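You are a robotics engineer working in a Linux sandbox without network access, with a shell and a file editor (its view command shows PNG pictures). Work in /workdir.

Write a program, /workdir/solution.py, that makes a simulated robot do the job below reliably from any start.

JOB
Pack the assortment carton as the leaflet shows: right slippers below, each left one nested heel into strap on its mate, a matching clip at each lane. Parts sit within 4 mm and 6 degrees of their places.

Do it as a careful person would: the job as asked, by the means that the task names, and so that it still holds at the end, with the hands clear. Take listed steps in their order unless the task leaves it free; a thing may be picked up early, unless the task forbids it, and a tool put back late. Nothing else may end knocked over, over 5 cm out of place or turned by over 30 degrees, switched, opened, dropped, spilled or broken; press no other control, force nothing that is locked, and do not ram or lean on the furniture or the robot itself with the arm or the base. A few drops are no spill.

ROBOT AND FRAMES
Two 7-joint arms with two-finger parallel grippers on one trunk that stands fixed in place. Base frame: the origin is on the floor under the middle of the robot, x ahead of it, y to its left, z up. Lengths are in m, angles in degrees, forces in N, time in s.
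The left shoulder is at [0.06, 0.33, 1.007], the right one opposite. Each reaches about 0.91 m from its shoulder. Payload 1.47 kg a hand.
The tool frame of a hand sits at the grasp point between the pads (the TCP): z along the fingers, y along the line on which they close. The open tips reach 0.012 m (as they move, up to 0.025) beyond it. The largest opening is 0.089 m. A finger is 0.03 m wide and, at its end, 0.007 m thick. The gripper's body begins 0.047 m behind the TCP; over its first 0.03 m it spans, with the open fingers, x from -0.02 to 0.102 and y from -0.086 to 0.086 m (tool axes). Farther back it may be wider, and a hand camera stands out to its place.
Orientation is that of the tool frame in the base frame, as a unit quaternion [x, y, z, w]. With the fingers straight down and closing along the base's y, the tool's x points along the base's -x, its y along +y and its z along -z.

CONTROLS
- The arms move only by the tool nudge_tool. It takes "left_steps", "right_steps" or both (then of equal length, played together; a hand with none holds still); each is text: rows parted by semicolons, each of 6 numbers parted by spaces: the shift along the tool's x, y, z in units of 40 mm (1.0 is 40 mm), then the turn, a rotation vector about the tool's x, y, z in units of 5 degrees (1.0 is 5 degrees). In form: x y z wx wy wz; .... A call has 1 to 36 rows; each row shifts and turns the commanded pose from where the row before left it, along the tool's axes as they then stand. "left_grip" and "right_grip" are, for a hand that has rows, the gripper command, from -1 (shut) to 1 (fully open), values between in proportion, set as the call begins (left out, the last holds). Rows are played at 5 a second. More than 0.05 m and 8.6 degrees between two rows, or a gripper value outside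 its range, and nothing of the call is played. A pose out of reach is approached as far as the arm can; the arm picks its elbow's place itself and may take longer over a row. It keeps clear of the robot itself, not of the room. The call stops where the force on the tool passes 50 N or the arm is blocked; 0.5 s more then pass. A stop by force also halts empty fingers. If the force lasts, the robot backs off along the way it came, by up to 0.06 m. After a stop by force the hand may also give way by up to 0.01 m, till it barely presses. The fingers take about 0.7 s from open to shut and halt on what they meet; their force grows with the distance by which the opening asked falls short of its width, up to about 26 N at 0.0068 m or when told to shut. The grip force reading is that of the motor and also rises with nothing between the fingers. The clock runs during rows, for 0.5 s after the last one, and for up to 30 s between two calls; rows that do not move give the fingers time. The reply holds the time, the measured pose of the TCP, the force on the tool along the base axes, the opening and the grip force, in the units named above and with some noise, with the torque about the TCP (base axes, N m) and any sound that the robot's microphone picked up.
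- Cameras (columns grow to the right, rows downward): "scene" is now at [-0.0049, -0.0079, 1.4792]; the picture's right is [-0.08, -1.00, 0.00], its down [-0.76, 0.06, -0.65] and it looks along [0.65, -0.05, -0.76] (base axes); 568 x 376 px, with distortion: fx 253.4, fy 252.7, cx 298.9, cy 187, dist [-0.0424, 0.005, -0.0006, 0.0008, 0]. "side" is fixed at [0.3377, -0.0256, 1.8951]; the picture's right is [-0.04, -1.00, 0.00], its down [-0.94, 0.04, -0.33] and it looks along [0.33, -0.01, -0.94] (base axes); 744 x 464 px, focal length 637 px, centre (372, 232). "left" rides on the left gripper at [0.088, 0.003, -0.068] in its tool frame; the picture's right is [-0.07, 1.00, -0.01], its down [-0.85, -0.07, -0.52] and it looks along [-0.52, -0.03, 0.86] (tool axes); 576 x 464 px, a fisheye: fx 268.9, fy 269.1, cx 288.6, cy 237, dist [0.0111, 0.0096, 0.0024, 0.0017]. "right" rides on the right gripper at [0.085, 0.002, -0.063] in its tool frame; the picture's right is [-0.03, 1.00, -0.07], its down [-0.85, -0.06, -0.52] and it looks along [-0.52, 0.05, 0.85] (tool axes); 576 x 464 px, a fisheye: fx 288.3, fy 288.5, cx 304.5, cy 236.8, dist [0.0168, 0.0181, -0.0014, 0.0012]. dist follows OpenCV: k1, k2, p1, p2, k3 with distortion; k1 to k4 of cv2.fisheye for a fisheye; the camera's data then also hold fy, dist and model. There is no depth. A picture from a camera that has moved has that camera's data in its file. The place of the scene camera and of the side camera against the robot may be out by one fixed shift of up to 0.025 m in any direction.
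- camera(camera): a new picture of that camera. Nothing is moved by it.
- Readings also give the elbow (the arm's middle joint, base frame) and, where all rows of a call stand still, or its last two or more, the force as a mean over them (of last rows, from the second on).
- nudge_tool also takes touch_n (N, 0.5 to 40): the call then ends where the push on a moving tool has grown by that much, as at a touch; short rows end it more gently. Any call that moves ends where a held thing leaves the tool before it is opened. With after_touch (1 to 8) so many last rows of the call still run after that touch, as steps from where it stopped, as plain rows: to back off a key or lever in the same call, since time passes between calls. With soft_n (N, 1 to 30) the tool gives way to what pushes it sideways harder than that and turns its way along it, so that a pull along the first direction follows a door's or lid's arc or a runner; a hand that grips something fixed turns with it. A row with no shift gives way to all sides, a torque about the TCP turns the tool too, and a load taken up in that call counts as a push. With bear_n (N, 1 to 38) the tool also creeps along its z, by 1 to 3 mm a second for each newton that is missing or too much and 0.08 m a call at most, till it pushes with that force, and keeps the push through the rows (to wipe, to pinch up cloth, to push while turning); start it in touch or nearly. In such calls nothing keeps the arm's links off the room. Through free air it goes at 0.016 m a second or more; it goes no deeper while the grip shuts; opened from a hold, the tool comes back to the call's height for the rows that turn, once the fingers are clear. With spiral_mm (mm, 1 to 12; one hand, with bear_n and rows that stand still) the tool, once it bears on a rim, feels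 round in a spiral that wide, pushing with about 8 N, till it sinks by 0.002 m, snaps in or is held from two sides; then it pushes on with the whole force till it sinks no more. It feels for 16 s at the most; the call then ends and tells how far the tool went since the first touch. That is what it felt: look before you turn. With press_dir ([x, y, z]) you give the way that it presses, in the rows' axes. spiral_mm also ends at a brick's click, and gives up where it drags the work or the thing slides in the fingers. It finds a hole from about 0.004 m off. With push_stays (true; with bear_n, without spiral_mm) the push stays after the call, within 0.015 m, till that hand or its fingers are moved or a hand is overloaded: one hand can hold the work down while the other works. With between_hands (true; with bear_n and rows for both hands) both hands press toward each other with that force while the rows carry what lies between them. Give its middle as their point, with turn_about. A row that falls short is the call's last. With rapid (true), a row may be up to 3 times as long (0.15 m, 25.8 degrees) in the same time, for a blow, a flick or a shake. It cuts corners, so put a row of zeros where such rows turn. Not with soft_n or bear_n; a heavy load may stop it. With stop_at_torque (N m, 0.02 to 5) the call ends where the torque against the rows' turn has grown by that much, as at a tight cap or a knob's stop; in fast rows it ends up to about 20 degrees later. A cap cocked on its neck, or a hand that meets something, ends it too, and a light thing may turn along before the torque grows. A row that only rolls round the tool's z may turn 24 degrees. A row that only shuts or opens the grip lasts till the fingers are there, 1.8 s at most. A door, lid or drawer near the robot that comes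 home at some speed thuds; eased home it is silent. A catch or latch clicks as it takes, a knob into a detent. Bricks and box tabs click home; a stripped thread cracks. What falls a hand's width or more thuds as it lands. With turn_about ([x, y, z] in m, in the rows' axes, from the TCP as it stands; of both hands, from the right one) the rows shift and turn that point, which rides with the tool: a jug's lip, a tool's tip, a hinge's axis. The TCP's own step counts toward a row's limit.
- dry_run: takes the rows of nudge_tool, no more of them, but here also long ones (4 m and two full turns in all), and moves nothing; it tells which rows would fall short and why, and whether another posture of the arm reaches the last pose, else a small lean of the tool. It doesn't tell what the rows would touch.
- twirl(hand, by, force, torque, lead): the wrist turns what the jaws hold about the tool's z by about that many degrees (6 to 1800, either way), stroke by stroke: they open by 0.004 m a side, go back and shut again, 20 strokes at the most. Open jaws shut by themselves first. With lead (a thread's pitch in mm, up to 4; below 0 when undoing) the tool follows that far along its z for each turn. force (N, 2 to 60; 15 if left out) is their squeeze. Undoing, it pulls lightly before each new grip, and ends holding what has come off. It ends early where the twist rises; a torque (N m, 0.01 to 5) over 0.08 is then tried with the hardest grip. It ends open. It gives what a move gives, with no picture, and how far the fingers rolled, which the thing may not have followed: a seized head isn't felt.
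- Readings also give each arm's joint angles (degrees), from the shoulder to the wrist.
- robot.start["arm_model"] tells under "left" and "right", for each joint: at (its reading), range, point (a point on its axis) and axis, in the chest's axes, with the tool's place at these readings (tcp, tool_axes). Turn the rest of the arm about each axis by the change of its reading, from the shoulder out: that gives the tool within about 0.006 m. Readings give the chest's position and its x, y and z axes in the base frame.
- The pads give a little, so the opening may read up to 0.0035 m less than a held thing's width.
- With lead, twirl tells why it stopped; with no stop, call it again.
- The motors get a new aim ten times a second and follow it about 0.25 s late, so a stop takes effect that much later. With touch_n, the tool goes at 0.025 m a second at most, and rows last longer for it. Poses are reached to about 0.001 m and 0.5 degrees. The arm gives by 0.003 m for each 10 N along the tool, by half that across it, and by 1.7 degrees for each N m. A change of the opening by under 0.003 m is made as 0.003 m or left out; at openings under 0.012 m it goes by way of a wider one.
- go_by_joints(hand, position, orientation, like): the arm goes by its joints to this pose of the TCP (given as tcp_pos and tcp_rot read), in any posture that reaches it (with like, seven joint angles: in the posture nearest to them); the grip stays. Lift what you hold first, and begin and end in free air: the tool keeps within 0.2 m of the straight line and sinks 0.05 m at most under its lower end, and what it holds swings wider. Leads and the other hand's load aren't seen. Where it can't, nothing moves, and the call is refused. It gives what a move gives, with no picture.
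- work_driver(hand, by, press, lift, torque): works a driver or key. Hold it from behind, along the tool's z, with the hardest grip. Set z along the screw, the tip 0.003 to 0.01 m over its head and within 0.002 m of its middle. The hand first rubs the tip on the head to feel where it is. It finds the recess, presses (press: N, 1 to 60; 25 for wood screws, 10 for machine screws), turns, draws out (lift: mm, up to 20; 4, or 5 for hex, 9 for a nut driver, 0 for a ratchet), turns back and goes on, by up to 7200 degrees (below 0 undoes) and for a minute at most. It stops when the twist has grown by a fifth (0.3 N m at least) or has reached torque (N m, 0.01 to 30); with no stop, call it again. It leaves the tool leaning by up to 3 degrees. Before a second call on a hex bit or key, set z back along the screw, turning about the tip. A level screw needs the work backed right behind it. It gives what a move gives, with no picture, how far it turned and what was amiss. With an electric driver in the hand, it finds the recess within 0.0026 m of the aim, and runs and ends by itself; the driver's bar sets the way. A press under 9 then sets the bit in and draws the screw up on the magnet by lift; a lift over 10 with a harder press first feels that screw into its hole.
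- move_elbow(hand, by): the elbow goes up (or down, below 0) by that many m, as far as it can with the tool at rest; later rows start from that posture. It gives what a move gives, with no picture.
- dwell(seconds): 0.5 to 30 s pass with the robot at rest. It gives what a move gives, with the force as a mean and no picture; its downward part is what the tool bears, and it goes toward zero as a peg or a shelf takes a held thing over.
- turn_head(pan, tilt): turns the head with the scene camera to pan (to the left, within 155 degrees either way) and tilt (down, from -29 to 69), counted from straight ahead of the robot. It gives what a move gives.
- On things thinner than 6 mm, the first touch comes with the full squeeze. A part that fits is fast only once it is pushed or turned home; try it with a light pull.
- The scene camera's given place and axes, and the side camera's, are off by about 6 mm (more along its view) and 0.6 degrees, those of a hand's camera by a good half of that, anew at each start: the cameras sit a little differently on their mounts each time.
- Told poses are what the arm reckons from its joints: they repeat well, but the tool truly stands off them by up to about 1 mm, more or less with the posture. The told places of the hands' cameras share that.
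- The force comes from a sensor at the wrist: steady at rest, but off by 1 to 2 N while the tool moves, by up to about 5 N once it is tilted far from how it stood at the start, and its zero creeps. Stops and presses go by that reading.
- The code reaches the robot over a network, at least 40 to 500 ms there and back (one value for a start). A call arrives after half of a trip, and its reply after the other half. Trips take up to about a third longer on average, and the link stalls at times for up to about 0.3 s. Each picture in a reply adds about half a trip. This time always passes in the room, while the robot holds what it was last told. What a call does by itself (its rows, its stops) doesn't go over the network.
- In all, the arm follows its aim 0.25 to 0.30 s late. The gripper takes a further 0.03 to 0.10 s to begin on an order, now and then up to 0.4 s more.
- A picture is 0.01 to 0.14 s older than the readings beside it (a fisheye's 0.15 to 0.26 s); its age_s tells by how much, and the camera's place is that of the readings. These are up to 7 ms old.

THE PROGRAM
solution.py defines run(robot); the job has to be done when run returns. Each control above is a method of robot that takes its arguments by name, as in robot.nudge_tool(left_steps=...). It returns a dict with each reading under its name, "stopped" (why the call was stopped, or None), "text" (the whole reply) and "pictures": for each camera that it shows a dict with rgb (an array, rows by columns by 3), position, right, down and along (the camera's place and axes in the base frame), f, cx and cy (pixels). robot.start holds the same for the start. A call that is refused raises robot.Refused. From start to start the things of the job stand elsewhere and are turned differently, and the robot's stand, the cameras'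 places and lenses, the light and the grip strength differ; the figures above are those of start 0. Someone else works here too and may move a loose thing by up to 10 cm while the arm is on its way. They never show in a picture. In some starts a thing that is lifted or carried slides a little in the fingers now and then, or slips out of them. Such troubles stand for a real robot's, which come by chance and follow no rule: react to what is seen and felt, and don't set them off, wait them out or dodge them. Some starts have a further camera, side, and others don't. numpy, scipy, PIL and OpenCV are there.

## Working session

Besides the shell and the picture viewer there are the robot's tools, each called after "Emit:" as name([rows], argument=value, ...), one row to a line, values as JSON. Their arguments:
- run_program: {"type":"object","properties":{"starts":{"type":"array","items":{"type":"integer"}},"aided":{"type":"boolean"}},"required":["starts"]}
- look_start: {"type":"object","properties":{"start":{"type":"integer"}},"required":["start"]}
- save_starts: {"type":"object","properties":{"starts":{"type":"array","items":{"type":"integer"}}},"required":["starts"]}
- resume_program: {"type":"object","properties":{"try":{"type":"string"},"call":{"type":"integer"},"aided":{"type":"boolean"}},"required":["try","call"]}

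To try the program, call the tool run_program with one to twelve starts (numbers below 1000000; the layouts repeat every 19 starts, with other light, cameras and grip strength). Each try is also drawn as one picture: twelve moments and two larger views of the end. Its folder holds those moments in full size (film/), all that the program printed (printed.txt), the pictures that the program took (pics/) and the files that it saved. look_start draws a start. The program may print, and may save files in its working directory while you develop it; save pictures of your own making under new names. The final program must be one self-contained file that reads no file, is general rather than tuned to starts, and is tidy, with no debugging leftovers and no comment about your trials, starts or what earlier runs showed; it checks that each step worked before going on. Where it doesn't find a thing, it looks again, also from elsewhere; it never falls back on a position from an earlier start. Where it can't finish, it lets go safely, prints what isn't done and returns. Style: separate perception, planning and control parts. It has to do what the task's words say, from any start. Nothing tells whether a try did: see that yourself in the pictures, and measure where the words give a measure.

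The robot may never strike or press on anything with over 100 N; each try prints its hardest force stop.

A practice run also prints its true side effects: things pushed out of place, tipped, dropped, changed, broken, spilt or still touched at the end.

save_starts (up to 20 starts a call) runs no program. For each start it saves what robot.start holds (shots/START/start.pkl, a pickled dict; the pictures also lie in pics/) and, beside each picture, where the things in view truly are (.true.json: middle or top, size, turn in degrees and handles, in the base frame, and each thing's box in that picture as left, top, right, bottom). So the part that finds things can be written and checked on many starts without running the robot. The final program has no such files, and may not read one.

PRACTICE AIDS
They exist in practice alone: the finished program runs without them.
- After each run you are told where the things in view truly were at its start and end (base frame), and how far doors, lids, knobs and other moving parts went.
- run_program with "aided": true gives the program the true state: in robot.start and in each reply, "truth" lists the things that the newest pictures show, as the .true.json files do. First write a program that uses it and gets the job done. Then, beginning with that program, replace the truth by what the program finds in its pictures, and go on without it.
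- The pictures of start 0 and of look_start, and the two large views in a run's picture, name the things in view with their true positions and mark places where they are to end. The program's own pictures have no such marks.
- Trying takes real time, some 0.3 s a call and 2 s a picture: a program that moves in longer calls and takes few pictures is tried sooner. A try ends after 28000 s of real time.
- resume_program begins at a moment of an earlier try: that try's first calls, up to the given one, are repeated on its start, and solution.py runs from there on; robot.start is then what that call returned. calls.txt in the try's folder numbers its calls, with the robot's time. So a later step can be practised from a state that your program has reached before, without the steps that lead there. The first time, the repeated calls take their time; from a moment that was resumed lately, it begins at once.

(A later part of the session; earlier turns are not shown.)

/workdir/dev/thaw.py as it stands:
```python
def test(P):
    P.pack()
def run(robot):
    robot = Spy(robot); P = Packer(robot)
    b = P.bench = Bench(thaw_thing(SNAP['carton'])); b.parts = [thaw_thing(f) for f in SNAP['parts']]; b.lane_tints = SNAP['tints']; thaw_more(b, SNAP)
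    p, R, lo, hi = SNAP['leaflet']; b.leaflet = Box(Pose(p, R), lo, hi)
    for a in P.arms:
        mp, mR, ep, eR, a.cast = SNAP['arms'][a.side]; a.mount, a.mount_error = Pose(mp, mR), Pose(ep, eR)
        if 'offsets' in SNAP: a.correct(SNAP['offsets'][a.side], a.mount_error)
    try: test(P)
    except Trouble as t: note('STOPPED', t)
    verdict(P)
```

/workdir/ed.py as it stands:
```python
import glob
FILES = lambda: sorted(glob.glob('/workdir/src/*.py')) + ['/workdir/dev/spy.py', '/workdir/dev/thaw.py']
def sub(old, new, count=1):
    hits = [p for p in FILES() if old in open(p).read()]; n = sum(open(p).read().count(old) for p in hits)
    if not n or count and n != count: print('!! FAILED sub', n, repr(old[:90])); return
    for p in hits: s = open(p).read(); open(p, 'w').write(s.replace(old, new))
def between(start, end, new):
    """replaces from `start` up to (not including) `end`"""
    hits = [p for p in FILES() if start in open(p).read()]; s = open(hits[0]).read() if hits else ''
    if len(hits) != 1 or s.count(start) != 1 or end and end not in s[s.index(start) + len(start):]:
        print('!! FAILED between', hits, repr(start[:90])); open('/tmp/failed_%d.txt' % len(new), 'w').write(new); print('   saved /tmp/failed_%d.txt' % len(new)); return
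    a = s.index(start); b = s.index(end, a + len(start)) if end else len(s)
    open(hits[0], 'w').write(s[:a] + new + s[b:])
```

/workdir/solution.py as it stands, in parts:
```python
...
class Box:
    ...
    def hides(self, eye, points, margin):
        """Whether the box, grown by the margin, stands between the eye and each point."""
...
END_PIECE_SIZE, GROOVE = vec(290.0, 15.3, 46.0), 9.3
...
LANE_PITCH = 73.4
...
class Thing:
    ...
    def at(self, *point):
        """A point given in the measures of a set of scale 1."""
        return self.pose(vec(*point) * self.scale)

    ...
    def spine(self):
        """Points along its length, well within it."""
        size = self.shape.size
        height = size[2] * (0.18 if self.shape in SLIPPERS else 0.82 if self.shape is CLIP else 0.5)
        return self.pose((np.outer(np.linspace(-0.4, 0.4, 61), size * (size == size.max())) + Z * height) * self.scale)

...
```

```bash
cd /workdir; cat src/70_job.py
```

```text
class Packer:
    """Does the job, one part after the other, looking before and after each move."""

    def __init__(self, robot):
        self.arms = [Arm(robot, 'right'), Arm(robot, 'left')]
        self.places = packing_list()
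        self.bench = None
        self.tries, self.mishaps, self.touch_ups = (collections.Counter() for _ in range(3))
        self.due = []  # the places of the steps that have been begun

    # ---- getting about

    @property
    def cruise(self):
        """A height of the TCP at which an upright load clears the carton."""
        return self.bench.table + 155 if self.bench else 930

    def fly(self, arm, pose, grip=None):
        for other in self.arms:
            if other is not arm and not other.load:
                self.park(other)
        arm.fly(pose, self.cruise, grip)

    def park(self, arm):
        if np.linalg.norm(arm.pose.p - arm.rest.p) > 20:
            arm.fly(arm.rest, self.cruise)

    def straighten(self, arm):
        if arm.wound_up:
            with contextlib.suppress(Trouble):
                self.park(arm)
                arm.unwind(arm.rest)

    def rise(self, arm, by, **options):
        arm.go(arm.reach.nearest(arm.pose.shifted(Z * by)), **options)

    def nearest_arm(self, point):
        return min(self.arms, key=lambda arm: np.linalg.norm(point - arm.reach.shoulder))

    # ---- looking

    def look_at(self, arm, target, distance, heading, lean):
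        """Looks from the distance, or from farther off if the hand needs the room."""
        for farther in range(0, 150, 15):
            pose = arm.viewpoint(target, distance + farther, heading, lean)
            if not (self.bench and self.bench.leaflet) or clearance(self.bench, pose, WIDE) > 25:
                break
        self.fly(arm, pose, WIDE)
        return arm.look()

    def look_round(self, target, distance, sides, slant):
        """Views of the target from these bearings, each slanting off the vertical."""
        arm, views = self.nearest_arm(target), []
        self.straighten(arm)
        azimuth = arm.reach.azimuth(target)
        for side in sorted(wrap(vec(*sides) - azimuth)):
            heading = azimuth + np.clip(side, -90, 90)
            lean = 31 * toward(heading) - slant * toward(azimuth + side)
            views.append(self.look_at(arm, target, distance, heading, lean[:2]))
        return views

    def circle(self, arm, target):
        """Views of the target with the hand turned and leaning in many ways."""
        return [self.look_at(arm, target, distance, heading - 15 * arm.sign, (ahead, aside * arm.sign))
                for heading, ahead, aside, distance in ((80, 15, 0, 290), (40, 25, -20, 260), (0, 50, 0, 280),
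                                                        (0, 31, 0, 320), (-40, 25, 15, 260), (-80, 15, 0, 290))]

    def sound_floor(self, arm):
        """How much higher than expected the arm feels the floor of the empty carton."""
        spot = self.bench.carton.at(-70, 70 * arm.sign, FLOOR)
        touching = arm.reach.nearest(at_tips(spot, hand_rotation(-45 * arm.sign), 0))
        self.fly(arm, arm.reach.nearest(touching.shifted(Z * 100)), 0)
        arm.feel(touching.shifted(Z * 7), 4)
        arm.feel(touching.shifted(-Z * 7), 2, 1)
        arm.wait(0.5)
        height = arm.pose.p[2] - touching.p[2]
        self.rise(arm, 100)
        return height if abs(height) < 4 else 0

    def calibrate(self):
        """Finds the carton, and by it the errors of each arm and of its camera, and how that tints the pictures."""
        aims, found = [vec(700, y, 800) for y in (-30, 120, -180)], []
        for arm in self.arms:
            for aim in aims:
                views = self.circle(arm, aim)
                carton, mount_error = find_carton(views)
                note('found', carton.pose.p, '%.2f %.4f %.2f' % (carton.pose.yaw, carton.scale, carton.match))  #dev
                if carton.match > 0.55:
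                    break
            else:
                raise Trouble('the carton was not found')
            found.append((carton, [view.corrected(mount_error) for view in views]))
            aims.insert(0, carton.at(0, 0, CARTON_SIZE[2]))
        self.bench = Bench(agreed_carton(found))
        for arm, (_, views) in zip(self.arms, found):
            carton = self.bench.carton.moved(self.bench.carton.pose.shifted(Z * self.sound_floor(arm)))
            carton, views = fit(carton, views, MOUNT_AND_OFFSET, reaches=(4, 3, 2, 2))
            note('offset', self.bench.carton.pose.p - carton.pose.p, '%.2f' % carton.match)  #dev
            arm.correct(self.bench.carton.pose.p - carton.pose.p, views[0].told.inverse @ views[0].pose)
            arm.cast = tint_of(carton, views, carton.boxes())

    def read_leaflet(self):
        views = []
        for arm, y, distance in itertools.product(self.arms, (-100, 50, -220), (290, 350)):
            target = self.bench.carton.at(225, y + distance - 320, 85)
            views.append(self.look_at(arm, target, distance, 0, (55, 0)))
            if self.bench.take_leaflet(views):
                return
        raise Trouble('the leaflet could not be read')

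    def survey(self, area, attempt=0):
        """Finds the parts on one side of the carton. Each further attempt looks from elsewhere."""
        arm, middle = self.arms[area > 0], self.bench.carton.pose.p
        dx, dy = ((0, 0), (-50, 50), (50, -40), (0, 110))[attempt % 4]
        views = [self.look_at(arm, middle + (x + dx, area * (y + dy), 0), 310, 0, (lean, 0))
                 for x, y, lean in ((90, 260, 31), (90, 420, 31), (-80, 420, 22), (-80, 260, 22))]
        low, high = sorted((middle[1] + area * 120, middle[1] + area * 620))
        self.bench.take_stock(views, area, (middle[0] - 240, low), (middle[0] + 320, high))
        note('survey', area, *['\n    %s %.2f %s %s' % (name(p), p.match, p.pose.p.round(), versus(p, *views)) for p in self.bench.parts if self.bench.area_of(p) == area])  #dev

    def foot_down(self, divider):
        """A lying divider, with its foot on the side where close looks at its ends show the corners cut off."""
        arm, evidence = self.nearest_arm(divider.middle), 0
        for end in (-1, 1):
            target = divider.at(end * (DIVIDER_SIZE[0] / 2 - 10), 0, DIVIDER_SIZE[2] / 2)
            evidence += chamfer_evidence(divider, self.look_at(arm, target, 85, 0, (31, 0)), self.bench.boxes())
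        return divider.rolled_over(X) if evidence < 0 else divider

    def search(self, guess, bearing_offset):
        """Looks for a missing part round the guessed place, then closely at what resembles it. Returns it, or None."""
        bench = self.bench
        guess = guess.moved(guess.pose.shifted(Z * min(0, bench.table + 66 - guess.middle[2])))
        views = self.look_round(np.r_[guess.middle[:2], bench.table + 20], 290, vec(0, 120, 240) + bearing_offset, 20)
        bench.review(guess, views)
        for likely in distinct(bench.candidates(guess, views, 190), 3, 50, 180):
            sides = likely.pose.yaw + vec(0, 90, 180, 270)
            slant = 55 if guess.shape is CLIP and bench.area_of(likely) else 30
            closer = self.look_round(likely.middle, 150 + 0.3 * guess.shape.size.max(), sides, slant)
            for thing in distinct(bench.candidates(likely, closer, 90), 3):
                if part := bench.confirmed(thing, closer):
                    return self.foot_down(part) if part.shape is DIVIDER and part.pose.tilt > 50 else part
        return None

    def recover(self, part, attempt):
        """Searches for a missing part where it was last known to be, and from there on over the whole table."""
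        grid = [part.moved(Pose(self.bench.carton.at(x, y, 0))) for x in (-95, 95) for y in range(-475, 476, 190)]
        grid.sort(key=lambda guess: np.linalg.norm(guess.middle - part.middle))
        found = next(filter(None, (self.search(guess, 40 * attempt) for guess in [part] + grid)), None)
        self.bench.missing.remove(part)
        self.bench.parts += [found] if found else []
        return found

    def look_into_carton(self, arm, x, y, aside=0):
        views = [self.look_at(arm, self.bench.carton.at(x, y, 40), distance, self.bench.carton.pose.yaw, lean)
                 for distance, lean in ((220, (11, aside * arm.sign)), (235, (37, -aside * arm.sign)))]
        self.bench.track_carton(views, 3)
        return [self.bench.in_register(view) for view in views]

    def follow(self, part, views, radius=3):
        if not self.bench.track(part, views, radius):
            raise Trouble('the part is not where it should be')

    # ---- taking and letting go

    def take(self, arm, part, grasp):
        """Closes the fingers on the part, after a last look at it."""
        def before_part(by):
            hand = part.pose @ grasp.local
            return arm.reach.nearest(hand.shifted(way_out(hand) * by))
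        for _ in range(3):
            expected = part.pose.p
            self.fly(arm, before_part(110), WIDE)
            views = [arm.look()]
            self.follow(part, views)
            if np.linalg.norm(part.pose.p - expected) < 8:
                break
        if part.shape in SLIPPERS and self.bench.of_other_colour(part, views):
            raise Trouble('the slipper belongs to another lane')
        hand = part.pose @ grasp.local
        if arm.reach.slack(hand) < 2:
            raise Trouble('the part is out of reach')
        arm.go(before_part(65), grip=grasp.entry, settle=3)
        if arm.feel(hand, 4) > 3.5:
            self.bench.blocked.append(hand)
            raise Trouble('the fingers met something on their way down')
        if grasp.shut:
            arm.grip(grasp.width)
        arm.grip(grasp.shut)
        note('grip', 'w%.1f/%.0f' % (arm.opening, arm.squeeze), arm.joints.round(), 'twist %.0f slack %.0f' % (arm.reach.twist(hand), arm.reach.slack(hand)))  #dev
        if not arm.holds(grasp):
            self.bench.blocked.append(hand)
            arm.grip(grasp.entry)
            raise Trouble('the fingers did not find the part')
        lag = arm.pose.inverse(hand.p) * (1, 0, 1)
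        arm.load, arm.held, arm.grasp, arm.taken_at = part, grasp.local.inverse.shifted(lag), grasp, hand

    def check_load(self, arm):
        """Looks at the carton below the load and, if the load is a slipper, at how it has sagged or slid."""
        view, load = arm.look(), arm.load
        load.pose = view.hand @ arm.held
        note('load', name(load), 'w%.1f/%.0f' % (arm.opening, arm.squeeze), 'assumed', versus(load, view), 'own t%.0f' % load.pose.tilt)  #dev
        if load.shape in SLIPPERS:
            found = fit_held(load, view, arm.grasp.width)
            note(' seen m%.2f' % found.match, (found.middle - load.middle) @ load.pose.R, rv(load.pose.R.T @ found.pose.R), versus(found, view), 'own t%.0f' % found.pose.tilt)  #dev
            if found.match > SEEN:
                load.pose, arm.held = found.pose, view.hand.inverse @ found.pose
        if not self.bench.area_of(load):
            self.bench.track_carton([view], 2)

    def hover(self, arm, goal, height):
        """Lifts the load and brings it over its goal, with its origin at this height above the table."""
        self.rise(arm, 70, step=12)
        hand = self.bench.carton.pose @ goal.shifted(Z * (height - goal.p[2])) @ arm.held.inverse
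        self.fly(arm, arm.reach.nearest(hand))
        self.check_load(arm)

    def bring(self, arm, pose, force, step=4):
        """Feels the load's way to the pose. Returns how far it stayed short."""
        return arm.feel(arm.reach.eased(pose @ arm.held.inverse), force, step)

    def release(self, arm, pose, opening=None):
        """Lets go of the load, which should then rest at the pose."""
        arm.load.pose, arm.load = pose, None
        if arm.grasp.shut:
            arm.grip(arm.grasp.width - 3)
        arm.grip(opening or arm.grasp.entry)

    def withdraw(self, arm, by=65):
        """Takes the open fingers up and off a part, along their pads."""
        arm.go(arm.reach.nearest(arm.pose.shifted(way_out(arm.pose) * by)), step=12)

    def lower(self, arm, pose):
        """Lowers the load until it is at the pose or rests on something not far above it."""
        self.bring(arm, pose.shifted(Z * (arm.load.pose.p[2] - pose.p[2] - 8)), 4)
        if self.bring(arm, pose, 4) > (10 if arm.load.shape in SLIPPERS else 35):
            raise Trouble('the part met something on its way down')

    def put_back(self, arm):
        """Returns the load to where it was taken."""
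        if arm.wound_up and arm.load.lowest > self.bench.table + CARTON_SIZE[2]:
            arm.unwind(arm.reach.nearest(Pose(arm.pose.p + Z * 130, hand_rotation(0))))
        self.fly(arm, arm.reach.nearest(arm.taken_at.shifted(Z * 75)))
        arm.feel(arm.taken_at, 5)
        self.release(arm, arm.taken_at @ arm.grasp.local.inverse)
        self.withdraw(arm)

    def shift(self, arm, place, goal):
        """Slides the load a little way over what it rests on, or presses it home."""
        pose, soft = self.bench.carton.pose @ goal, arm.load.shape in SLIPPERS
        self.bring(arm, pose.shifted(Z * (2 if soft else 0)), 6 if soft else 25, 3)
        self.bring(arm, pose.shifted(Z * (1 if soft else -6)), 4 if soft else 35, 2)
        self.release(arm, pose)
        self.withdraw(arm)

    def lay_aside(self, arm, place, goal):
        """Lays the load on the table. As it may topple there, it has to be found anew."""
        part, pose = arm.load, self.bench.carton.pose @ goal
        self.hover(arm, goal, goal.p[2] + 60)
        self.bring(arm, pose, 3)
        self.release(arm, pose)
        self.withdraw(arm)
        self.bench.mislay(part)

    def rake(self, arm, part, press, goal):
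        """Draws the part along under the shut fingers. As it may lag or swing, it has to be found anew."""
        self.fly(arm, arm.reach.nearest((part.pose @ press.local).shifted(Z * 110)), WIDE)
        self.follow(part, [arm.look()])
        hand = part.pose @ press.local
        arm.go(arm.reach.nearest(hand.shifted(Z * 65)), grip=0, settle=3)
        if arm.feel(hand.shifted(Z * 8), 3) < 2.5:
            arm.feel(hand.shifted(-Z * 12), 3)
            arm.wipe((self.bench.carton.pose @ goal @ press.local).shifted(arm.pose.p - hand.p), 4)
        else:
            self.bench.blocked.append(hand)
        self.rise(arm, 70)
        self.bench.mislay(part)

    def unnest(self, arm, place, goal):
        """Draws a left slipper out from under its mate's strap and lays it aside."""
        self.bring(arm, arm.load.pose @ Pose((0, 14, 2)), 4)
        self.lay_aside(arm, place, goal)

    def hand_over(self, arm, goal, onward):
        """Holds the load out, and lets go of it once the other hand has it."""
        self.hover(arm, goal, goal.p[2])
        self.take(onward.arm, arm.load, onward.grasp)
        onward.arm.taken_at = self.bench.carton.pose @ onward.goal @ onward.grasp.local
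        self.release(arm, arm.load.pose)
< truncated lines 291-361 >
...0):
            pose = bench.carton.pose @ goal.shifted(X * along)
            self.bring(arm, pose.shifted(Z * (75 if along == 0 else 62)), 6)
            if self.bring(arm, pose, 7, 3) < 33:
                break
        else:
            raise Trouble('the divider did not go into its grooves')
        self.bring(arm, pose.shifted(-Z * 4), 15, 2)
        self.release(arm, bench.carton.pose @ goal)
        self.withdraw(arm, 50)

    def put_slipper(self, arm, place, goal):
        self.hover(arm, goal, 88)
        self.lower(arm, self.bench.carton.pose @ goal)
        self.release(arm, self.bench.carton.pose @ toe_up(goal, -goal.tilt))
        self.withdraw(arm)

    def push_slipper(self, arm, part, place):
        """Pushes a right slipper along its lane by its strap's rear edge, steering it with two fingers by sight."""
        bench, edge = self.bench, vec(-0.7, STRAP_REAR * self.bench.scale, 29)

        def pushing(lean):
            behind = (15 - (44 * bench.scale - edge[2]) * sin(lean)) / cos(lean)
            return at_tips(edge - Y * behind, hand_rotation(90, (0, lean)), 14)
        run_up = part.pose @ Pose(-Y * 12)
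        contact = next((pushing(lean) for lean in range(20, 40, 2)
                        if all(arm.reach.covers(pose @ pushing(lean)) for pose in (run_up, place.pose(bench)))),
                       pushing(40))
        self.fly(arm, arm.reach.nearest((run_up @ contact).shifted(Z * 70)), 14)
        if arm.feel(run_up @ contact, 4) > 4:
            raise Trouble('the fingers met something on their way down')
        arm.feel(part.pose @ contact, 4)
        drift = Pose()
        for back in (32, 14, 4):
            if (place.point - bench.local(part.pose.p))[0] > back + 4:
                aim = part.pose = place.pose(bench, (-back, 0, 0))
                arm.feel(aim @ drift.inverse @ contact, 5)
                if bench.track(part, [arm.look()]):
                    drift = drift @ aim.inverse @ part.pose
                    drift = Pose(np.clip(drift.p, -2.5, 2.5) * (1, 1, 0), yaw=np.clip(drift.yaw, -6, 6))
                    note(' drift', (aim.inverse @ part.pose).p[:2], '%.1f' % (aim.inverse @ part.pose).yaw, drift.p[:2], '%.1f' % drift.yaw)  #dev
        part.pose = place.pose(bench, (0, -0.2, 0), -1.7)  # its mate's heel will turn it the other way
        arm.feel(part.pose @ drift.inverse @ contact, 5)
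        arm.go(arm.pose.shifted(-12 * part.pose.R[:, 1]), step=6)
        self.rise(arm, 70)

    def pull_slipper(self, arm, part, place):
        """Pulls a right slipper back by its strap's front edge, so that it can be pushed anew."""
        bench = self.bench
        contact = at_tips(vec(0, STRAP_FRONT, 22) * bench.scale + (0, 15, 7.5), hand_rotation(90, (0, 30)), 20)
        room = 35 * bench.scale - 29.5 - (bench.local(part.pose.p) - place.point)[0]
        start = arm.reach.eased(part.pose @ Pose(Y * min(3, room)) @ contact)
        self.fly(arm, arm.reach.nearest((start @ Pose(-Z * 32)).shifted(Z * 40)), 20)
        arm.feel(start @ Pose(-Z * 32), 4)
        if arm.feel(start, 4) > 10:
            raise Trouble('the fingers met something on their way down')
        part.pose = place.pose(bench, (-48, 0, 0))
        arm.feel(place.pose(bench, (-50, 0, 0), -3) @ contact, 5)
        self.rise(arm, 70)

    def nest_slipper(self, arm, place, goal):
        """Heel down it passes behind its mate's strap and slides under it. Once it lies, a light pinch centres it."""
        def tipped(back, up, angle):
            return toe_up(place.pose(self.bench, (-back, 0, up) - SPRING_BACK), angle)
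        self.hover(arm, goal.shifted(-X * 15), 88)
        self.bring(arm, tipped(15, 48, 10), 4)
        for step in ((15, 3, 10), (10, 0, 10), (0, 0, 4), (0, 0.5, 0.5)):
            if self.bring(arm, tipped(*step), 4, 3) > 4:
                self.bring(arm, tipped(20, 6, 10), 4)
                raise Trouble('the slipper met something on its way in')
        self.release(arm, place.pose(self.bench), arm.grasp.width + 5)
        arm.grip(arm.grasp.width - 2)
        arm.grip(arm.grasp.entry)
        self.withdraw(arm)

    def put_clip(self, arm, place, goal):
        bench = self.bench
        route = clip_route(bench, arm.load, goal)
        arm.go(*(arm.reach.nearest(pose @ arm.held.inverse) for pose in route), step=22, settle=3)
        self.check_load(arm)
        for across in (0, 2, -2, 4, -4):
            pose = bench.carton.pose @ goal.shifted(X * across)
            self.bring(arm, pose.shifted(Z * 26), 6)
            if self.bring(arm, pose.shifted(-Z * 4), 16, 2) < 9:
                break
        else:
            raise Trouble('the clip did not go over the wall')
        self.release(arm, bench.carton.pose @ goal)
        self.withdraw(arm, 50)

    # ---- the job

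    def part_for(self, place):
        """The part for this place: the nearest that is in no other place. One that lies fallen on the table waits."""
        bench = self.bench
        free = [part for part in bench.parts if place.takes(part)
                and not any(other.holds(bench, part, ROUGHLY) for other in self.places if other is not place)]
        return min(free, default=None,
                   key=lambda part: (part.pose.tilt > 15 and bench.area_of(part) != 0, place.error(bench, part)[0]))

    def cover_of(self, place):
        """The left slipper that lies over a right slipper's place, or None."""
        upper = [other for other in self.places if other.shape is LEFT_SLIPPER and other.lane == place.lane]
        covered = place.shape is RIGHT_SLIPPER and upper[0].filled(self.bench, ROUGHLY)
        return self.part_for(upper[0]) if covered else None

    def options(self, place, part):
        """Carries for the part, each with the way to end it, in the order of preference."""
        bench, arms = self.bench, self.arms
        put = {END_PIECE: self.put_end_piece, DIVIDER: self.put_divider, RIGHT_SLIPPER: self.put_slipper,
               LEFT_SLIPPER: self.nest_slipper, CLIP: self.put_clip}[part.shape]
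        if not place.takes(part):
            yield righting_carry(bench, arms, part, -3), self.unnest
            return
        if place.holds(bench, part, ROUGHLY) or part.shape is RIGHT_SLIPPER and in_line(bench, part, place):
            grasps = grasps_for(part, pitches=(13, 9, 5, 0))
            yield best_carry(bench, arms, part, grasps, seats(bench, part, place), 0, limit=90), self.shift
        yield direct_carry(bench, arms, part, place), put
        if part.shape in SLIPPERS:
            yield staging_carry(bench, arms, part, place), self.put_slipper
            if bench.area_of(part) and part.pose.tilt < 5:
                yield raking_carry(bench, arms, part, grasps_for(part) + grasps_for(part, TOE_SPAN)), None
        elif part.shape.lit:
            yield handover_carry(bench, arms, part, place), put
        yield righting_carry(bench, arms, part, 0), self.lay_aside
        yield raking_carry(bench, arms, part, [*pinches_for(bench, part), *grasps_for(part)]), None
        yield righting_carry(bench, arms, part, -3), self.lay_aside

    def carry(self, place, part):
        """Carries the part to its place or a stage toward it. Returns the arm that had it last."""
        bench = self.bench
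        carry, put = next((option for option in self.options(place, part) if option[0]), (None, None))
        if not carry:
            bench.blocked.clear()
            raise Trouble('no hand can take the part')
        note('carry', carry.arm.side, put.__name__ if put else 'rake', 'HANDOVER' * bool(carry.onward), 'lean %.0f' % carry.grasp.lean, 'w%.0f gcost %.0f cost %.0f' % (carry.grasp.width, carry.grasp.cost, carry.cost), carry.goal.p.round(), round(carry.goal.yaw), 't%.0f' % carry.goal.tilt)  #dev
        if not put:
            self.rake(carry.arm, part, carry.grasp, carry.goal)
            return carry.arm
        self.take(carry.arm, part, carry.grasp)
        if carry.onward:
            self.hand_over(carry.arm, carry.goal, carry.onward)
            carry = carry.onward
        try:
            put(carry.arm, place, carry.goal)
        finally:
            if carry.arm.load:
                bench.blocked.append(bench.carton.pose @ carry.goal @ carry.grasp.local)
        return carry.arm

    def advance(self, place, part):
        """Does the next thing that brings the part to its place, and looks at the outcome."""
        bench = self.bench
        arm = self.nearest_arm(place.pose(bench).p)
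        self.touch_ups[place] += place.holds(bench, part, ROUGHLY)
        if wants_pull(bench, part, place):
            self.pull_slipper(arm, part, place)
        elif not wants_push(bench, part, place):
            arm = self.carry(place, part)
        elif part.shape is END_PIECE:
            (self.push_end_piece if place.point[0] > 0 else self.pull_end_piece)(arm, part, place)
        else:
            self.push_slipper(arm, part, place)
        if part in bench.parts and not bench.area_of(part):
            self.check(arm, place, part)

    def check(self, arm, place, part):
        """Looks at a part in the carton, and at its mate, which it may have moved."""
        bench = self.bench
        x, y, _ = bench.local(part.pose.p)
        views = self.look_into_carton(arm, 0.5 * x, y)
        for mate in bench.parts:
            if {mate.shape, part.shape} == set(SLIPPERS) and mate.lane == part.lane and not bench.area_of(mate):
                bench.track(part, views, 5)
                bench.track(mate, views, 5)
                note('mate', bench.local(mate.pose.p) - place.point * (-1, 1, 1), '%.1f' % wrap(mate.pose.yaw - place.pose(bench).yaw, 180))  #dev
        self.follow(part, views, 5)
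        note('at', bench.local(part.pose.p) - place.point, '%.1f' % wrap(part.pose.yaw - place.pose(bench).yaw, part.shape.period))  #dev

    def inspect(self):
        """Looks over everything in the carton. What is not seen where it should be counts as missing."""
        bench = self.bench
        for arm in self.arms:
            views = self.look_into_carton(arm, -30, arm.sign * LANE_PITCH, 12)
            for part in bench.parts[:]:
                if not bench.area_of(part) and arm.sign * bench.local(part.pose.p)[1] > -10 * arm.sign:
                    if part.shape.lit: note('present', name(part), '%.2f' % match_of(part, views, bench.boxes(part)))  #dev
                    unmoved = part.shape.lit and match_of(part, views, bench.boxes(part)) > 0.25
                    if not unmoved and not bench.track(part, views):
                        bench.mislay(part)

    def free_hands(self):
        """Gets both hands empty and up."""
        for arm in self.arms:
            for _ in range(3):
                try:
                    if arm.load:
                        self.put_back(arm)
                    elif arm.pose.p[2] < self.cruise - 30:
                        self.withdraw(arm)
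                    break
                except Trouble:
                    note('TROUBLE again', __import__('sys').exc_info()[1])  #dev
                    continue

    def look_for(self, place):
        """Searches for a part that has gone missing. If none has, but the place has no part, takes stock anew."""
        bench, attempt = self.bench, self.mishaps[place]
        if lost := next(filter(place.takes, bench.missing), None):
            self.mishaps[place] += 3 * (not self.recover(lost, attempt))
            return
        for area in (-1, 1):
            self.survey(area, self.tries[place])
        if not self.part_for(place):
            bench.missing.append(Thing(place.shape, place.pose(bench), bench.scale, lane=place.lane))

    def work_on(self, place):
        """Takes one step toward filling the place. After a mishap, the part has to be found anew."""
        for arm in self.arms:
            self.straighten(arm)
        part = None if any(map(place.takes, self.bench.missing)) else self.cover_of(place) or self.part_for(place)
        self.tries[place] += 1
        try:
            if part:
                self.advance(place, part)
            else:
                self.look_for(place)
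        except Trouble:
            note('TROUBLE', __import__('sys').exc_info()[1])  #dev
            self.mishaps[place] += 1
            self.free_hands()
            self.bench.mislay(part)

    def done(self, place):
        """Whether the place is filled. The more often it has been touched up, the less neatness will do."""
        tolerances = (NEATLY, WELL_ENOUGH, WELL_ENOUGH, AS_ASKED, AS_ASKED, AS_ASKED, ROUGHLY)
        if not place.filled(self.bench, tolerances[min(self.touch_ups[place], len(tolerances) - 1)]):
            return False
        self.touch_ups[place] = max(self.touch_ups[place], 1)
        return True

    def next_place(self):
        """A place of the first unfinished step. One that keeps failing gives way to the others of its step."""
        unfilled = [place for place in self.due if not self.done(place)]
        step = [place for place in unfilled if place.shape is unfilled[0].shape]
        place = min(step, key=lambda place: self.mishaps[place] // 5, default=None)
        if place and (self.tries[place] >= 36 or self.mishaps[place] >= 9):
            raise Trouble(f'the {place.name} could not be brought into its place')
        return place

    def do_step(self, shape):
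        """Fills the places for one kind of part. After a mishap, and after the last step, all is looked over."""
        self.due += [place for place in self.places if place.shape is shape]
        for _ in range(3):
            mishaps = sum(self.mishaps.values())
            while place := self.next_place():
                note('==', place.name); snapshot(self)  #dev
                self.work_on(place)
            if shape is CLIP or sum(self.mishaps.values()) > mishaps:
                note('== inspect'); snapshot(self)  #dev
                self.inspect()
            if not self.next_place():
                break

    def prepare(self):
        for arm in self.arms:
            arm.unwind(arm.rest)
        self.calibrate()
        self.read_leaflet()
        self.survey(-1)
        self.survey(1)

    def pack(self):
        for shape in dict.fromkeys(place.shape for place in self.places):
            self.do_step(shape)

    def leave(self):
        """Takes the hands clear of the work and tells what is not done."""
        self.free_hands()
        for arm in self.arms:
            with contextlib.suppress(Trouble):
                self.park(arm)
        undone = [place.name for place in self.places if not (self.bench and place.filled(self.bench, AS_ASKED))]
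        print(f'Not in place: {", ".join(undone)}.' if undone else 'The carton is packed.')


def run(robot):
    robot = Spy(robot)  #dev
    packer = Packer(robot)
    try:
        packer.prepare()
        packer.pack()
    except Trouble as trouble:
        print(f'Stopped: {trouble}.')
    packer.leave()
    verdict(packer)  #dev
```

```bash
cd /workdir; ./build final; grep -n -i -E "open\(|pickle|note\(|truth|#dev|start [0-9]|trial|earlier run|print\(" solution.py; head -60 solution.py; python -c "import ast;ast.parse(open('solution.py').read())"; awk 'length>120' solution.py | wc -l
```

```text
long 747 probes = [(k * LANE_PITCH, np.sign(facing) * END_PIECE_SIZE[
long 1003 return (spine[:, 2].min() > self.table - 5 and not self.leaf
2297 solution.py
2287:        print(f'Not in place: {", ".join(undone)}.' if undone else 'The carton is packed.')
2296:        print(f'Stopped: {trouble}.')
"""Packs the assortment carton: end pieces, dividers, right slippers, left slippers, clips.

Lengths are in mm and angles in degrees; only View and Arm deal in the robot's metres.
The parts' measures are those of a set of scale 1. The set's true scale is taken from the carton.
"""
import collections
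import contextlib
import copy
import functools
import itertools

import cv2
import numpy as np
from scipy import fft
from scipy.interpolate import CubicSpline
from scipy.optimize import linear_sum_assignment
from scipy.spatial.transform import Rotation

# ======================================================================================================
# Geometry
# ======================================================================================================

X, Y, Z = np.eye(3)
WIDE = 89.0  # the fingers' largest opening


def vec(*values):
    return np.array(values, float)


def unit(v):
    return v / (np.linalg.norm(v, axis=-1, keepdims=True) + 1e-12)


def wrap(angle, period=360):
    return (angle + period / 2) % period - period / 2


def sin(angle):
    return np.sin(np.radians(angle))


def cos(angle):
    return np.cos(np.radians(angle))


def arccos(value):
    return np.degrees(np.arccos(np.clip(value, -1, 1)))


def toward(angle):
    return vec(cos(angle), sin(angle), 0)


def bearing(v):
    return np.degrees(np.arctan2(v[1], v[0]))


def turn(rotation_vector):
    return cv2.Rodrigues(np.radians(rotation_vector))[0]
2
```

```bash
cd /workdir; grep -v '#dev$' src/15_shapes.py
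```

```text
# ======================================================================================================
# The parts
# ======================================================================================================

CARTON_SIZE, WALL, FLOOR = vec(280.1, 297.6, 68.5), 3.3, 4.0
END_PIECE_SIZE, GROOVE = vec(290.0, 15.3, 46.0), 9.3
DIVIDER_SIZE = vec(260.0, 3.0, 57.0)
SLIPPER_SIZE, FOOTBED = vec(61.0, 154.0, 46.0), 14.0
CLIP_SIZE, CLIP_SEAT = vec(32.0, 10.0, 25.0), 52.5  # the seat is the height of its underside on the carton's wall
LANE_PITCH = 73.4
RACK_FLOOR = 5.0
STRAP_REAR, STRAP_MIDDLE, STRAP_FRONT = 3.4, 29.7, 53.5
NEST = 21.0  # a nested slipper's underside, on the rim of its mate's sole

# A right slipper with its toe toward +y: the sole's outline, its wall as (inset, height at the heel, height at
# the toe), and the strap's arches at the rear, in the middle and at the front.
SOLE = ((0.1, -77.4), (16.6, -72.2), (24.7, -54.4), (26.0, -25.2), (29.4, 4.7), (29.9, 34.9),
        (24.0, 58.2), (11.0, 71.8), (-3.1, 75.3), (-18.2, 70.5), (-27.9, 55.6), (-30.3, 29.7),
        (-27.6, 0.2), (-23.7, -28.0), (-24.7, -54.5), (-16.7, -72.5))
SOLE_WALL = ((4.8, 0.4, 2.4), (0.2, 2.9, 4.1), (0.0, 14.1, 11.5), (0.5, 17.2, 15.3))
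STRAP = (((-27.3, -3.8, 18.2), (-25.0, 2.9, 34.7), (-14.2, 4.7, 43.6), (-0.1, 5.5, 45.5),
          (13.6, 4.9, 43.1), (24.1, 3.6, 34.4), (28.1, -4.3, 18.6)),
         ((-29.6, 30.0, 17.0), (-25.4, 29.8, 27.6), (-13.6, 29.6, 34.8), (-0.1, 29.8, 37.5),
          (12.7, 29.4, 33.5), (24.0, 30.0, 27.3), (29.0, 30.0, 16.8)),
         ((-26.5, 57.8, 15.9), (-22.3, 55.5, 23.3), (-11.9, 53.9, 27.3), (0.0, 52.6, 28.0),
          (11.0, 51.7, 26.6), (21.5, 50.8, 22.5), (25.9, 51.0, 16.2)))


def dotted(line, spacing=3.0):
    """Evenly spaced points along a polyline, with its direction at each."""
    line = np.asarray(line, float)
    steps = np.diff(line, axis=0)
    length = np.r_[0, np.cumsum(np.linalg.norm(steps, axis=1))]
    count = max(1, int(length[-1] / spacing))
    at = (np.arange(count) + 0.5) * length[-1] / count
    index = np.searchsorted(length, at) - 1
    directions = unit(steps[index])
    return line[index] + directions * (at - length[index])[:, None], directions


def closed(loop):
    return np.concatenate([loop, loop[:1]])


def corners(size):
    return np.array(list(itertools.product((-0.5, 0.5), (-0.5, 0.5), (0, 1)))) * size


def top_loop(size):
    """The top face's edge, anticlockwise."""
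    return closed(vec((-0.5, -0.5, 1), (0.5, -0.5, 1), (0.5, 0.5, 1), (-0.5, 0.5, 1)) * size)


class Shape:
    """The edges by which a thing is seen. Its origin is the middle of its underside.

    plan: level loops that are searched for. If `lit`, they bound a top face that is lighter than what is beside it.
    solids: convex point sets whose joint silhouette shows. creases: (line, direction from which it shows).
    """

    def __init__(self, size, plan, lit=False, solids=(), creases=(), period=180, spacing=3.0):
        self.size, self.lit, self.solids, self.period, self.spacing = size, lit, solids, period, spacing
        self.plan = [np.concatenate(part) for part in zip(*(dotted(loop, spacing) for loop in plan))]
        self.creases = [dotted(line, spacing) + (facing,) for line, facing in creases]

    def squashed(self, share, centre, axis):
        """The shape as it looks when it is squeezed along the axis to that share of its size."""
        def squash(points):
            return points + (share - 1) * np.outer((points - centre) @ axis, axis)
        shape = copy.copy(self)
        shape.solids = [squash(points) for points in self.solids]
        shape.creases = [(squash(points), *rest) for points, *rest in self.creases]
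        return shape

    def block_edges(self, eye):
        """The edges of a block that has fallen over: those of all its faces that show."""
        middle, found = Z * self.size[2] / 2, []
        for a, b in itertools.combinations(corners(self.size), 2):
            if (a == b).sum() == 2 and np.any((a == b) & ((eye - a) * (a - middle) > 0)):
                found.append(dotted((a, b), self.spacing))
        points, directions = (np.concatenate(part) for part in zip(*found))
        return points, directions, np.zeros(len(points), bool)

    def edges(self, eye):
        """Points, directions and `lit` marks of the edges that show from the eye."""
        found = [self.plan] if self.lit and eye[2] > self.size[2] else []
        lit_count = sum(len(points) for points, _ in found)
        for points, directions, facing in self.creases:
            shown = (eye - points) @ facing > 0
            found.append((points[shown], directions[shown]))
        forward = unit(Z * self.size[2] / 2 - eye)
        across = np.linalg.svd(forward[None])[2][1:]

        def flat(points):
            return ((points - eye) @ across.T / ((points - eye) @ forward)[:, None]).astype(np.float32)

        rims = [closed(solid[cv2.convexHull(flat(solid), returnPoints=False)[:, 0]]) for solid in self.solids]
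        for rim in rims:
            points, directions = dotted(rim, self.spacing)
            shown = points[:, 2] < self.size[2] + (-2 if lit_count else 2)
            for other in (flat(r) for r in rims if r is not rim):
                inward = unit(np.diff(other, axis=0))[:, ::-1] * (-1, 1)
                shown &= ((flat(points)[:, None] - other[:-1]) * inward).sum(-1).min(1) < 0
            found.append((points[shown], directions[shown]))
        points, directions = (np.concatenate(part) for part in zip(*found))
        return points, directions, np.arange(len(points)) < lit_count


def end_piece_shape():
    """Its three grooves face -y."""
    loop, (_, thickness, height) = top_loop(END_PIECE_SIZE), END_PIECE_SIZE
    notches = [(k * LANE_PITCH + dx * GROOVE, dy * GROOVE - thickness / 2, height)
               for k in (-1, 0, 1) for dx, dy in ((-0.5, 0), (-0.5, 1), (0.5, 1), (0.5, 0))]
    return Shape(END_PIECE_SIZE, [np.r_[loop[:1], notches, loop[1:]]], True, [corners(END_PIECE_SIZE)], period=360)


def slipper_shape(mirror):
    curve = CubicSpline(np.arange(len(SOLE) + 1), closed(vec(*SOLE)), bc_type='periodic')
    at = np.arange(0, len(SOLE), 0.25)
    outline, inward = curve(at), unit(curve(at, 1))[:, ::-1] * (-1, 1)
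    flip = vec(mirror, 1, 1)
    rings = [np.c_[outline + inward * inset, np.interp(outline[:, 1], (-77, 77), heights)] * flip
             for inset, *heights in SOLE_WALL]
    rear, middle, front = (CubicSpline(np.arange(7), arch)(np.linspace(0, 6, 19)) * flip for arch in STRAP)
    creases = [(rear[3:-3], vec(0, 1, 0.2)), (rear[3:-3] * (0.92, 1, 0.94), vec(0, -1, -0.2)),
               (front[3:-3], vec(0, -1, 0.2)), (front[3:-3] * (0.94, 1, 0.92), vec(0, 1, -0.2))]
    return Shape(SLIPPER_SIZE, [closed(rings[2])], False, [np.concatenate(rings), np.r_[rear, middle, front]],
                 creases, period=360)


def plain_block(size):
    return Shape(size, [top_loop(size)], False, [corners(size)], [(top_loop(size), Z)], spacing=1.5)


CARTON = Shape(CARTON_SIZE, [top_loop(CARTON_SIZE), top_loop(CARTON_SIZE - 2 * WALL * (X + Y))[::-1]], True,
               spacing=6.0)
END_PIECE = end_piece_shape()
DIVIDER = Shape(DIVIDER_SIZE, [top_loop(DIVIDER_SIZE)], True, [corners(DIVIDER_SIZE)])
SLIPPERS = RIGHT_SLIPPER, LEFT_SLIPPER = slipper_shape(1), slipper_shape(-1)
CLIP = plain_block(CLIP_SIZE)


class Thing:
    """A shape at a pose, with how well it matched the pictures (0 to 1) and the lane that its colour belongs to."""

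    def __init__(self, shape, pose, scale, match=0.0, lane=None):
        self.shape, self.pose, self.scale, self.match, self.lane = shape, pose, scale, match, lane

    def at(self, *point):
        """A point given in the measures of a set of scale 1."""
        return self.pose(vec(*point) * self.scale)

    @property
    def middle(self):
        return self.at(0, 0, self.shape.size[2] / 2)

    @property
    def lowest(self):
        return self.pose(np.concatenate(self.shape.solids) * self.scale)[:, 2].min()

    @property
    def spine(self):
        """Points along its length, well within it."""
        size = self.shape.size
        height = size[2] * (0.18 if self.shape in SLIPPERS else 0.82 if self.shape is CLIP else 0.5)
        return self.pose((np.outer(np.linspace(-0.4, 0.4, 61), size * (size == size.max())) + Z * height) * self.scale)

    def facing(self, eye):
        """How squarely a plate's broad face is seen from the eye: 1 or -1 head on, 0 edge on."""
        return unit(self.pose.inverse(eye))[1]

    def edges(self, eye):
        fallen = self.shape not in SLIPPERS and self.pose.tilt > 15
        edges = self.shape.block_edges if fallen else self.shape.edges
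        points, directions, lit = edges(self.pose.inverse(eye) / self.scale)
        return self.pose(points * self.scale), directions @ self.pose.R.T, lit

    def outline(self, eye):
        """Points along all the edges that may show from the eye."""
        points = self.edges(eye)[0]
        return np.r_[points, points - Z * (CARTON_SIZE[2] - FLOOR / 2) * self.scale] if self.shape is CARTON else points

    def moved(self, pose):
        thing = copy.copy(self)
        thing.pose = pose
        return thing

    def rolled_over(self, axis):
        return self.moved(self.pose.turned(self.pose.R @ axis * 180, self.middle))

    def box(self, low=None, high=None):
        if low is None:
            low, high = corners(self.shape.size)[[0, -1]]
        return Box(self.pose, vec(*low) * self.scale, vec(*high) * self.scale)

    def boxes(self):
        """The room that it takes up."""
        if self.shape is CARTON:
            x, y, z = corners(CARTON_SIZE)[-1]
            return [self.box((-x, -y, 0), (WALL - x, y, z)), self.box((x - WALL, -y, 0), (x, y, z)),
                    self.box((-x, -y, 0), (x, WALL - y, z)), self.box((-x, y - WALL, 0), (x, y, z))]
        if self.shape in SLIPPERS:
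            return [self.box((-27, -75, 0), (27, 75, 17)), self.box((-29, 0, 0), (29, 55, 30)),
                    self.box((-21, 4, 0), (21, 32, 45))]
        return [self.box()]
```

```bash
cd /workdir; sed -n '744,750p;1000,1006p' solution.py
```

```text
    evidence = 0
    for view in views:
        facing = piece.facing(view.pose.p)
        probes = [(k * LANE_PITCH, np.sign(facing) * END_PIECE_SIZE[1] / 2, z) for k in (-1, 0, 1) for z in range(8, 40, 5)]
        points = piece.pose(np.array([probes, probes + 12 * X]) * piece.scale)
        shown = view.shows(points, screens).all(0)
        if abs(facing) > 0.3 and shown.sum() > 3:
    def has_room(self, thing):
        """Whether the thing would be above the table and in front of the leaflet, and is none of the known things."""
        spine, solids = thing.spine, self.carton.boxes() + [part.boxes()[0] for part in self.parts]
        return (spine[:, 2].min() > self.table - 5 and not self.leaflet.hides(self.carton.at(0, 0, 300), thing.middle, 8)
                and all(box.distance(spine).min() > 1 for box in solids) and not self.in_fixture(thing)
                and all(part.box().distance(spine).max() > 5 for part in self.parts if part.shape is thing.shape))
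```

```bash
cd /workdir; cat > /tmp/e.py <<'E'
import sys; sys.path.insert(0,'/workdir')
from ed import *
sub("""        probes = [(k * LANE_PITCH, np.sign(facing) * END_PIECE_SIZE[1] / 2, z) for k in (-1, 0, 1) for z in range(8, 40, 5)]
""","""        face = np.sign(facing) * END_PIECE_SIZE[1] / 2
        probes = [(k * LANE_PITCH, face, z) for k in (-1, 0, 1) for z in range(8, 40, 5)]
""")
sub("""        return (spine[:, 2].min() > self.table - 5 and not self.leaflet.hides(self.carton.at(0, 0, 300), thing.middle, 8)
""","""        behind_leaflet = self.leaflet.hides(self.carton.at(0, 0, 300), thing.middle, 8)
        return (spine[:, 2].min() > self.table - 5 and not behind_leaflet
""")
E
python /tmp/e.py; ./build final; cp solution.py final_v1.py
```

```text
2299 solution.py
```

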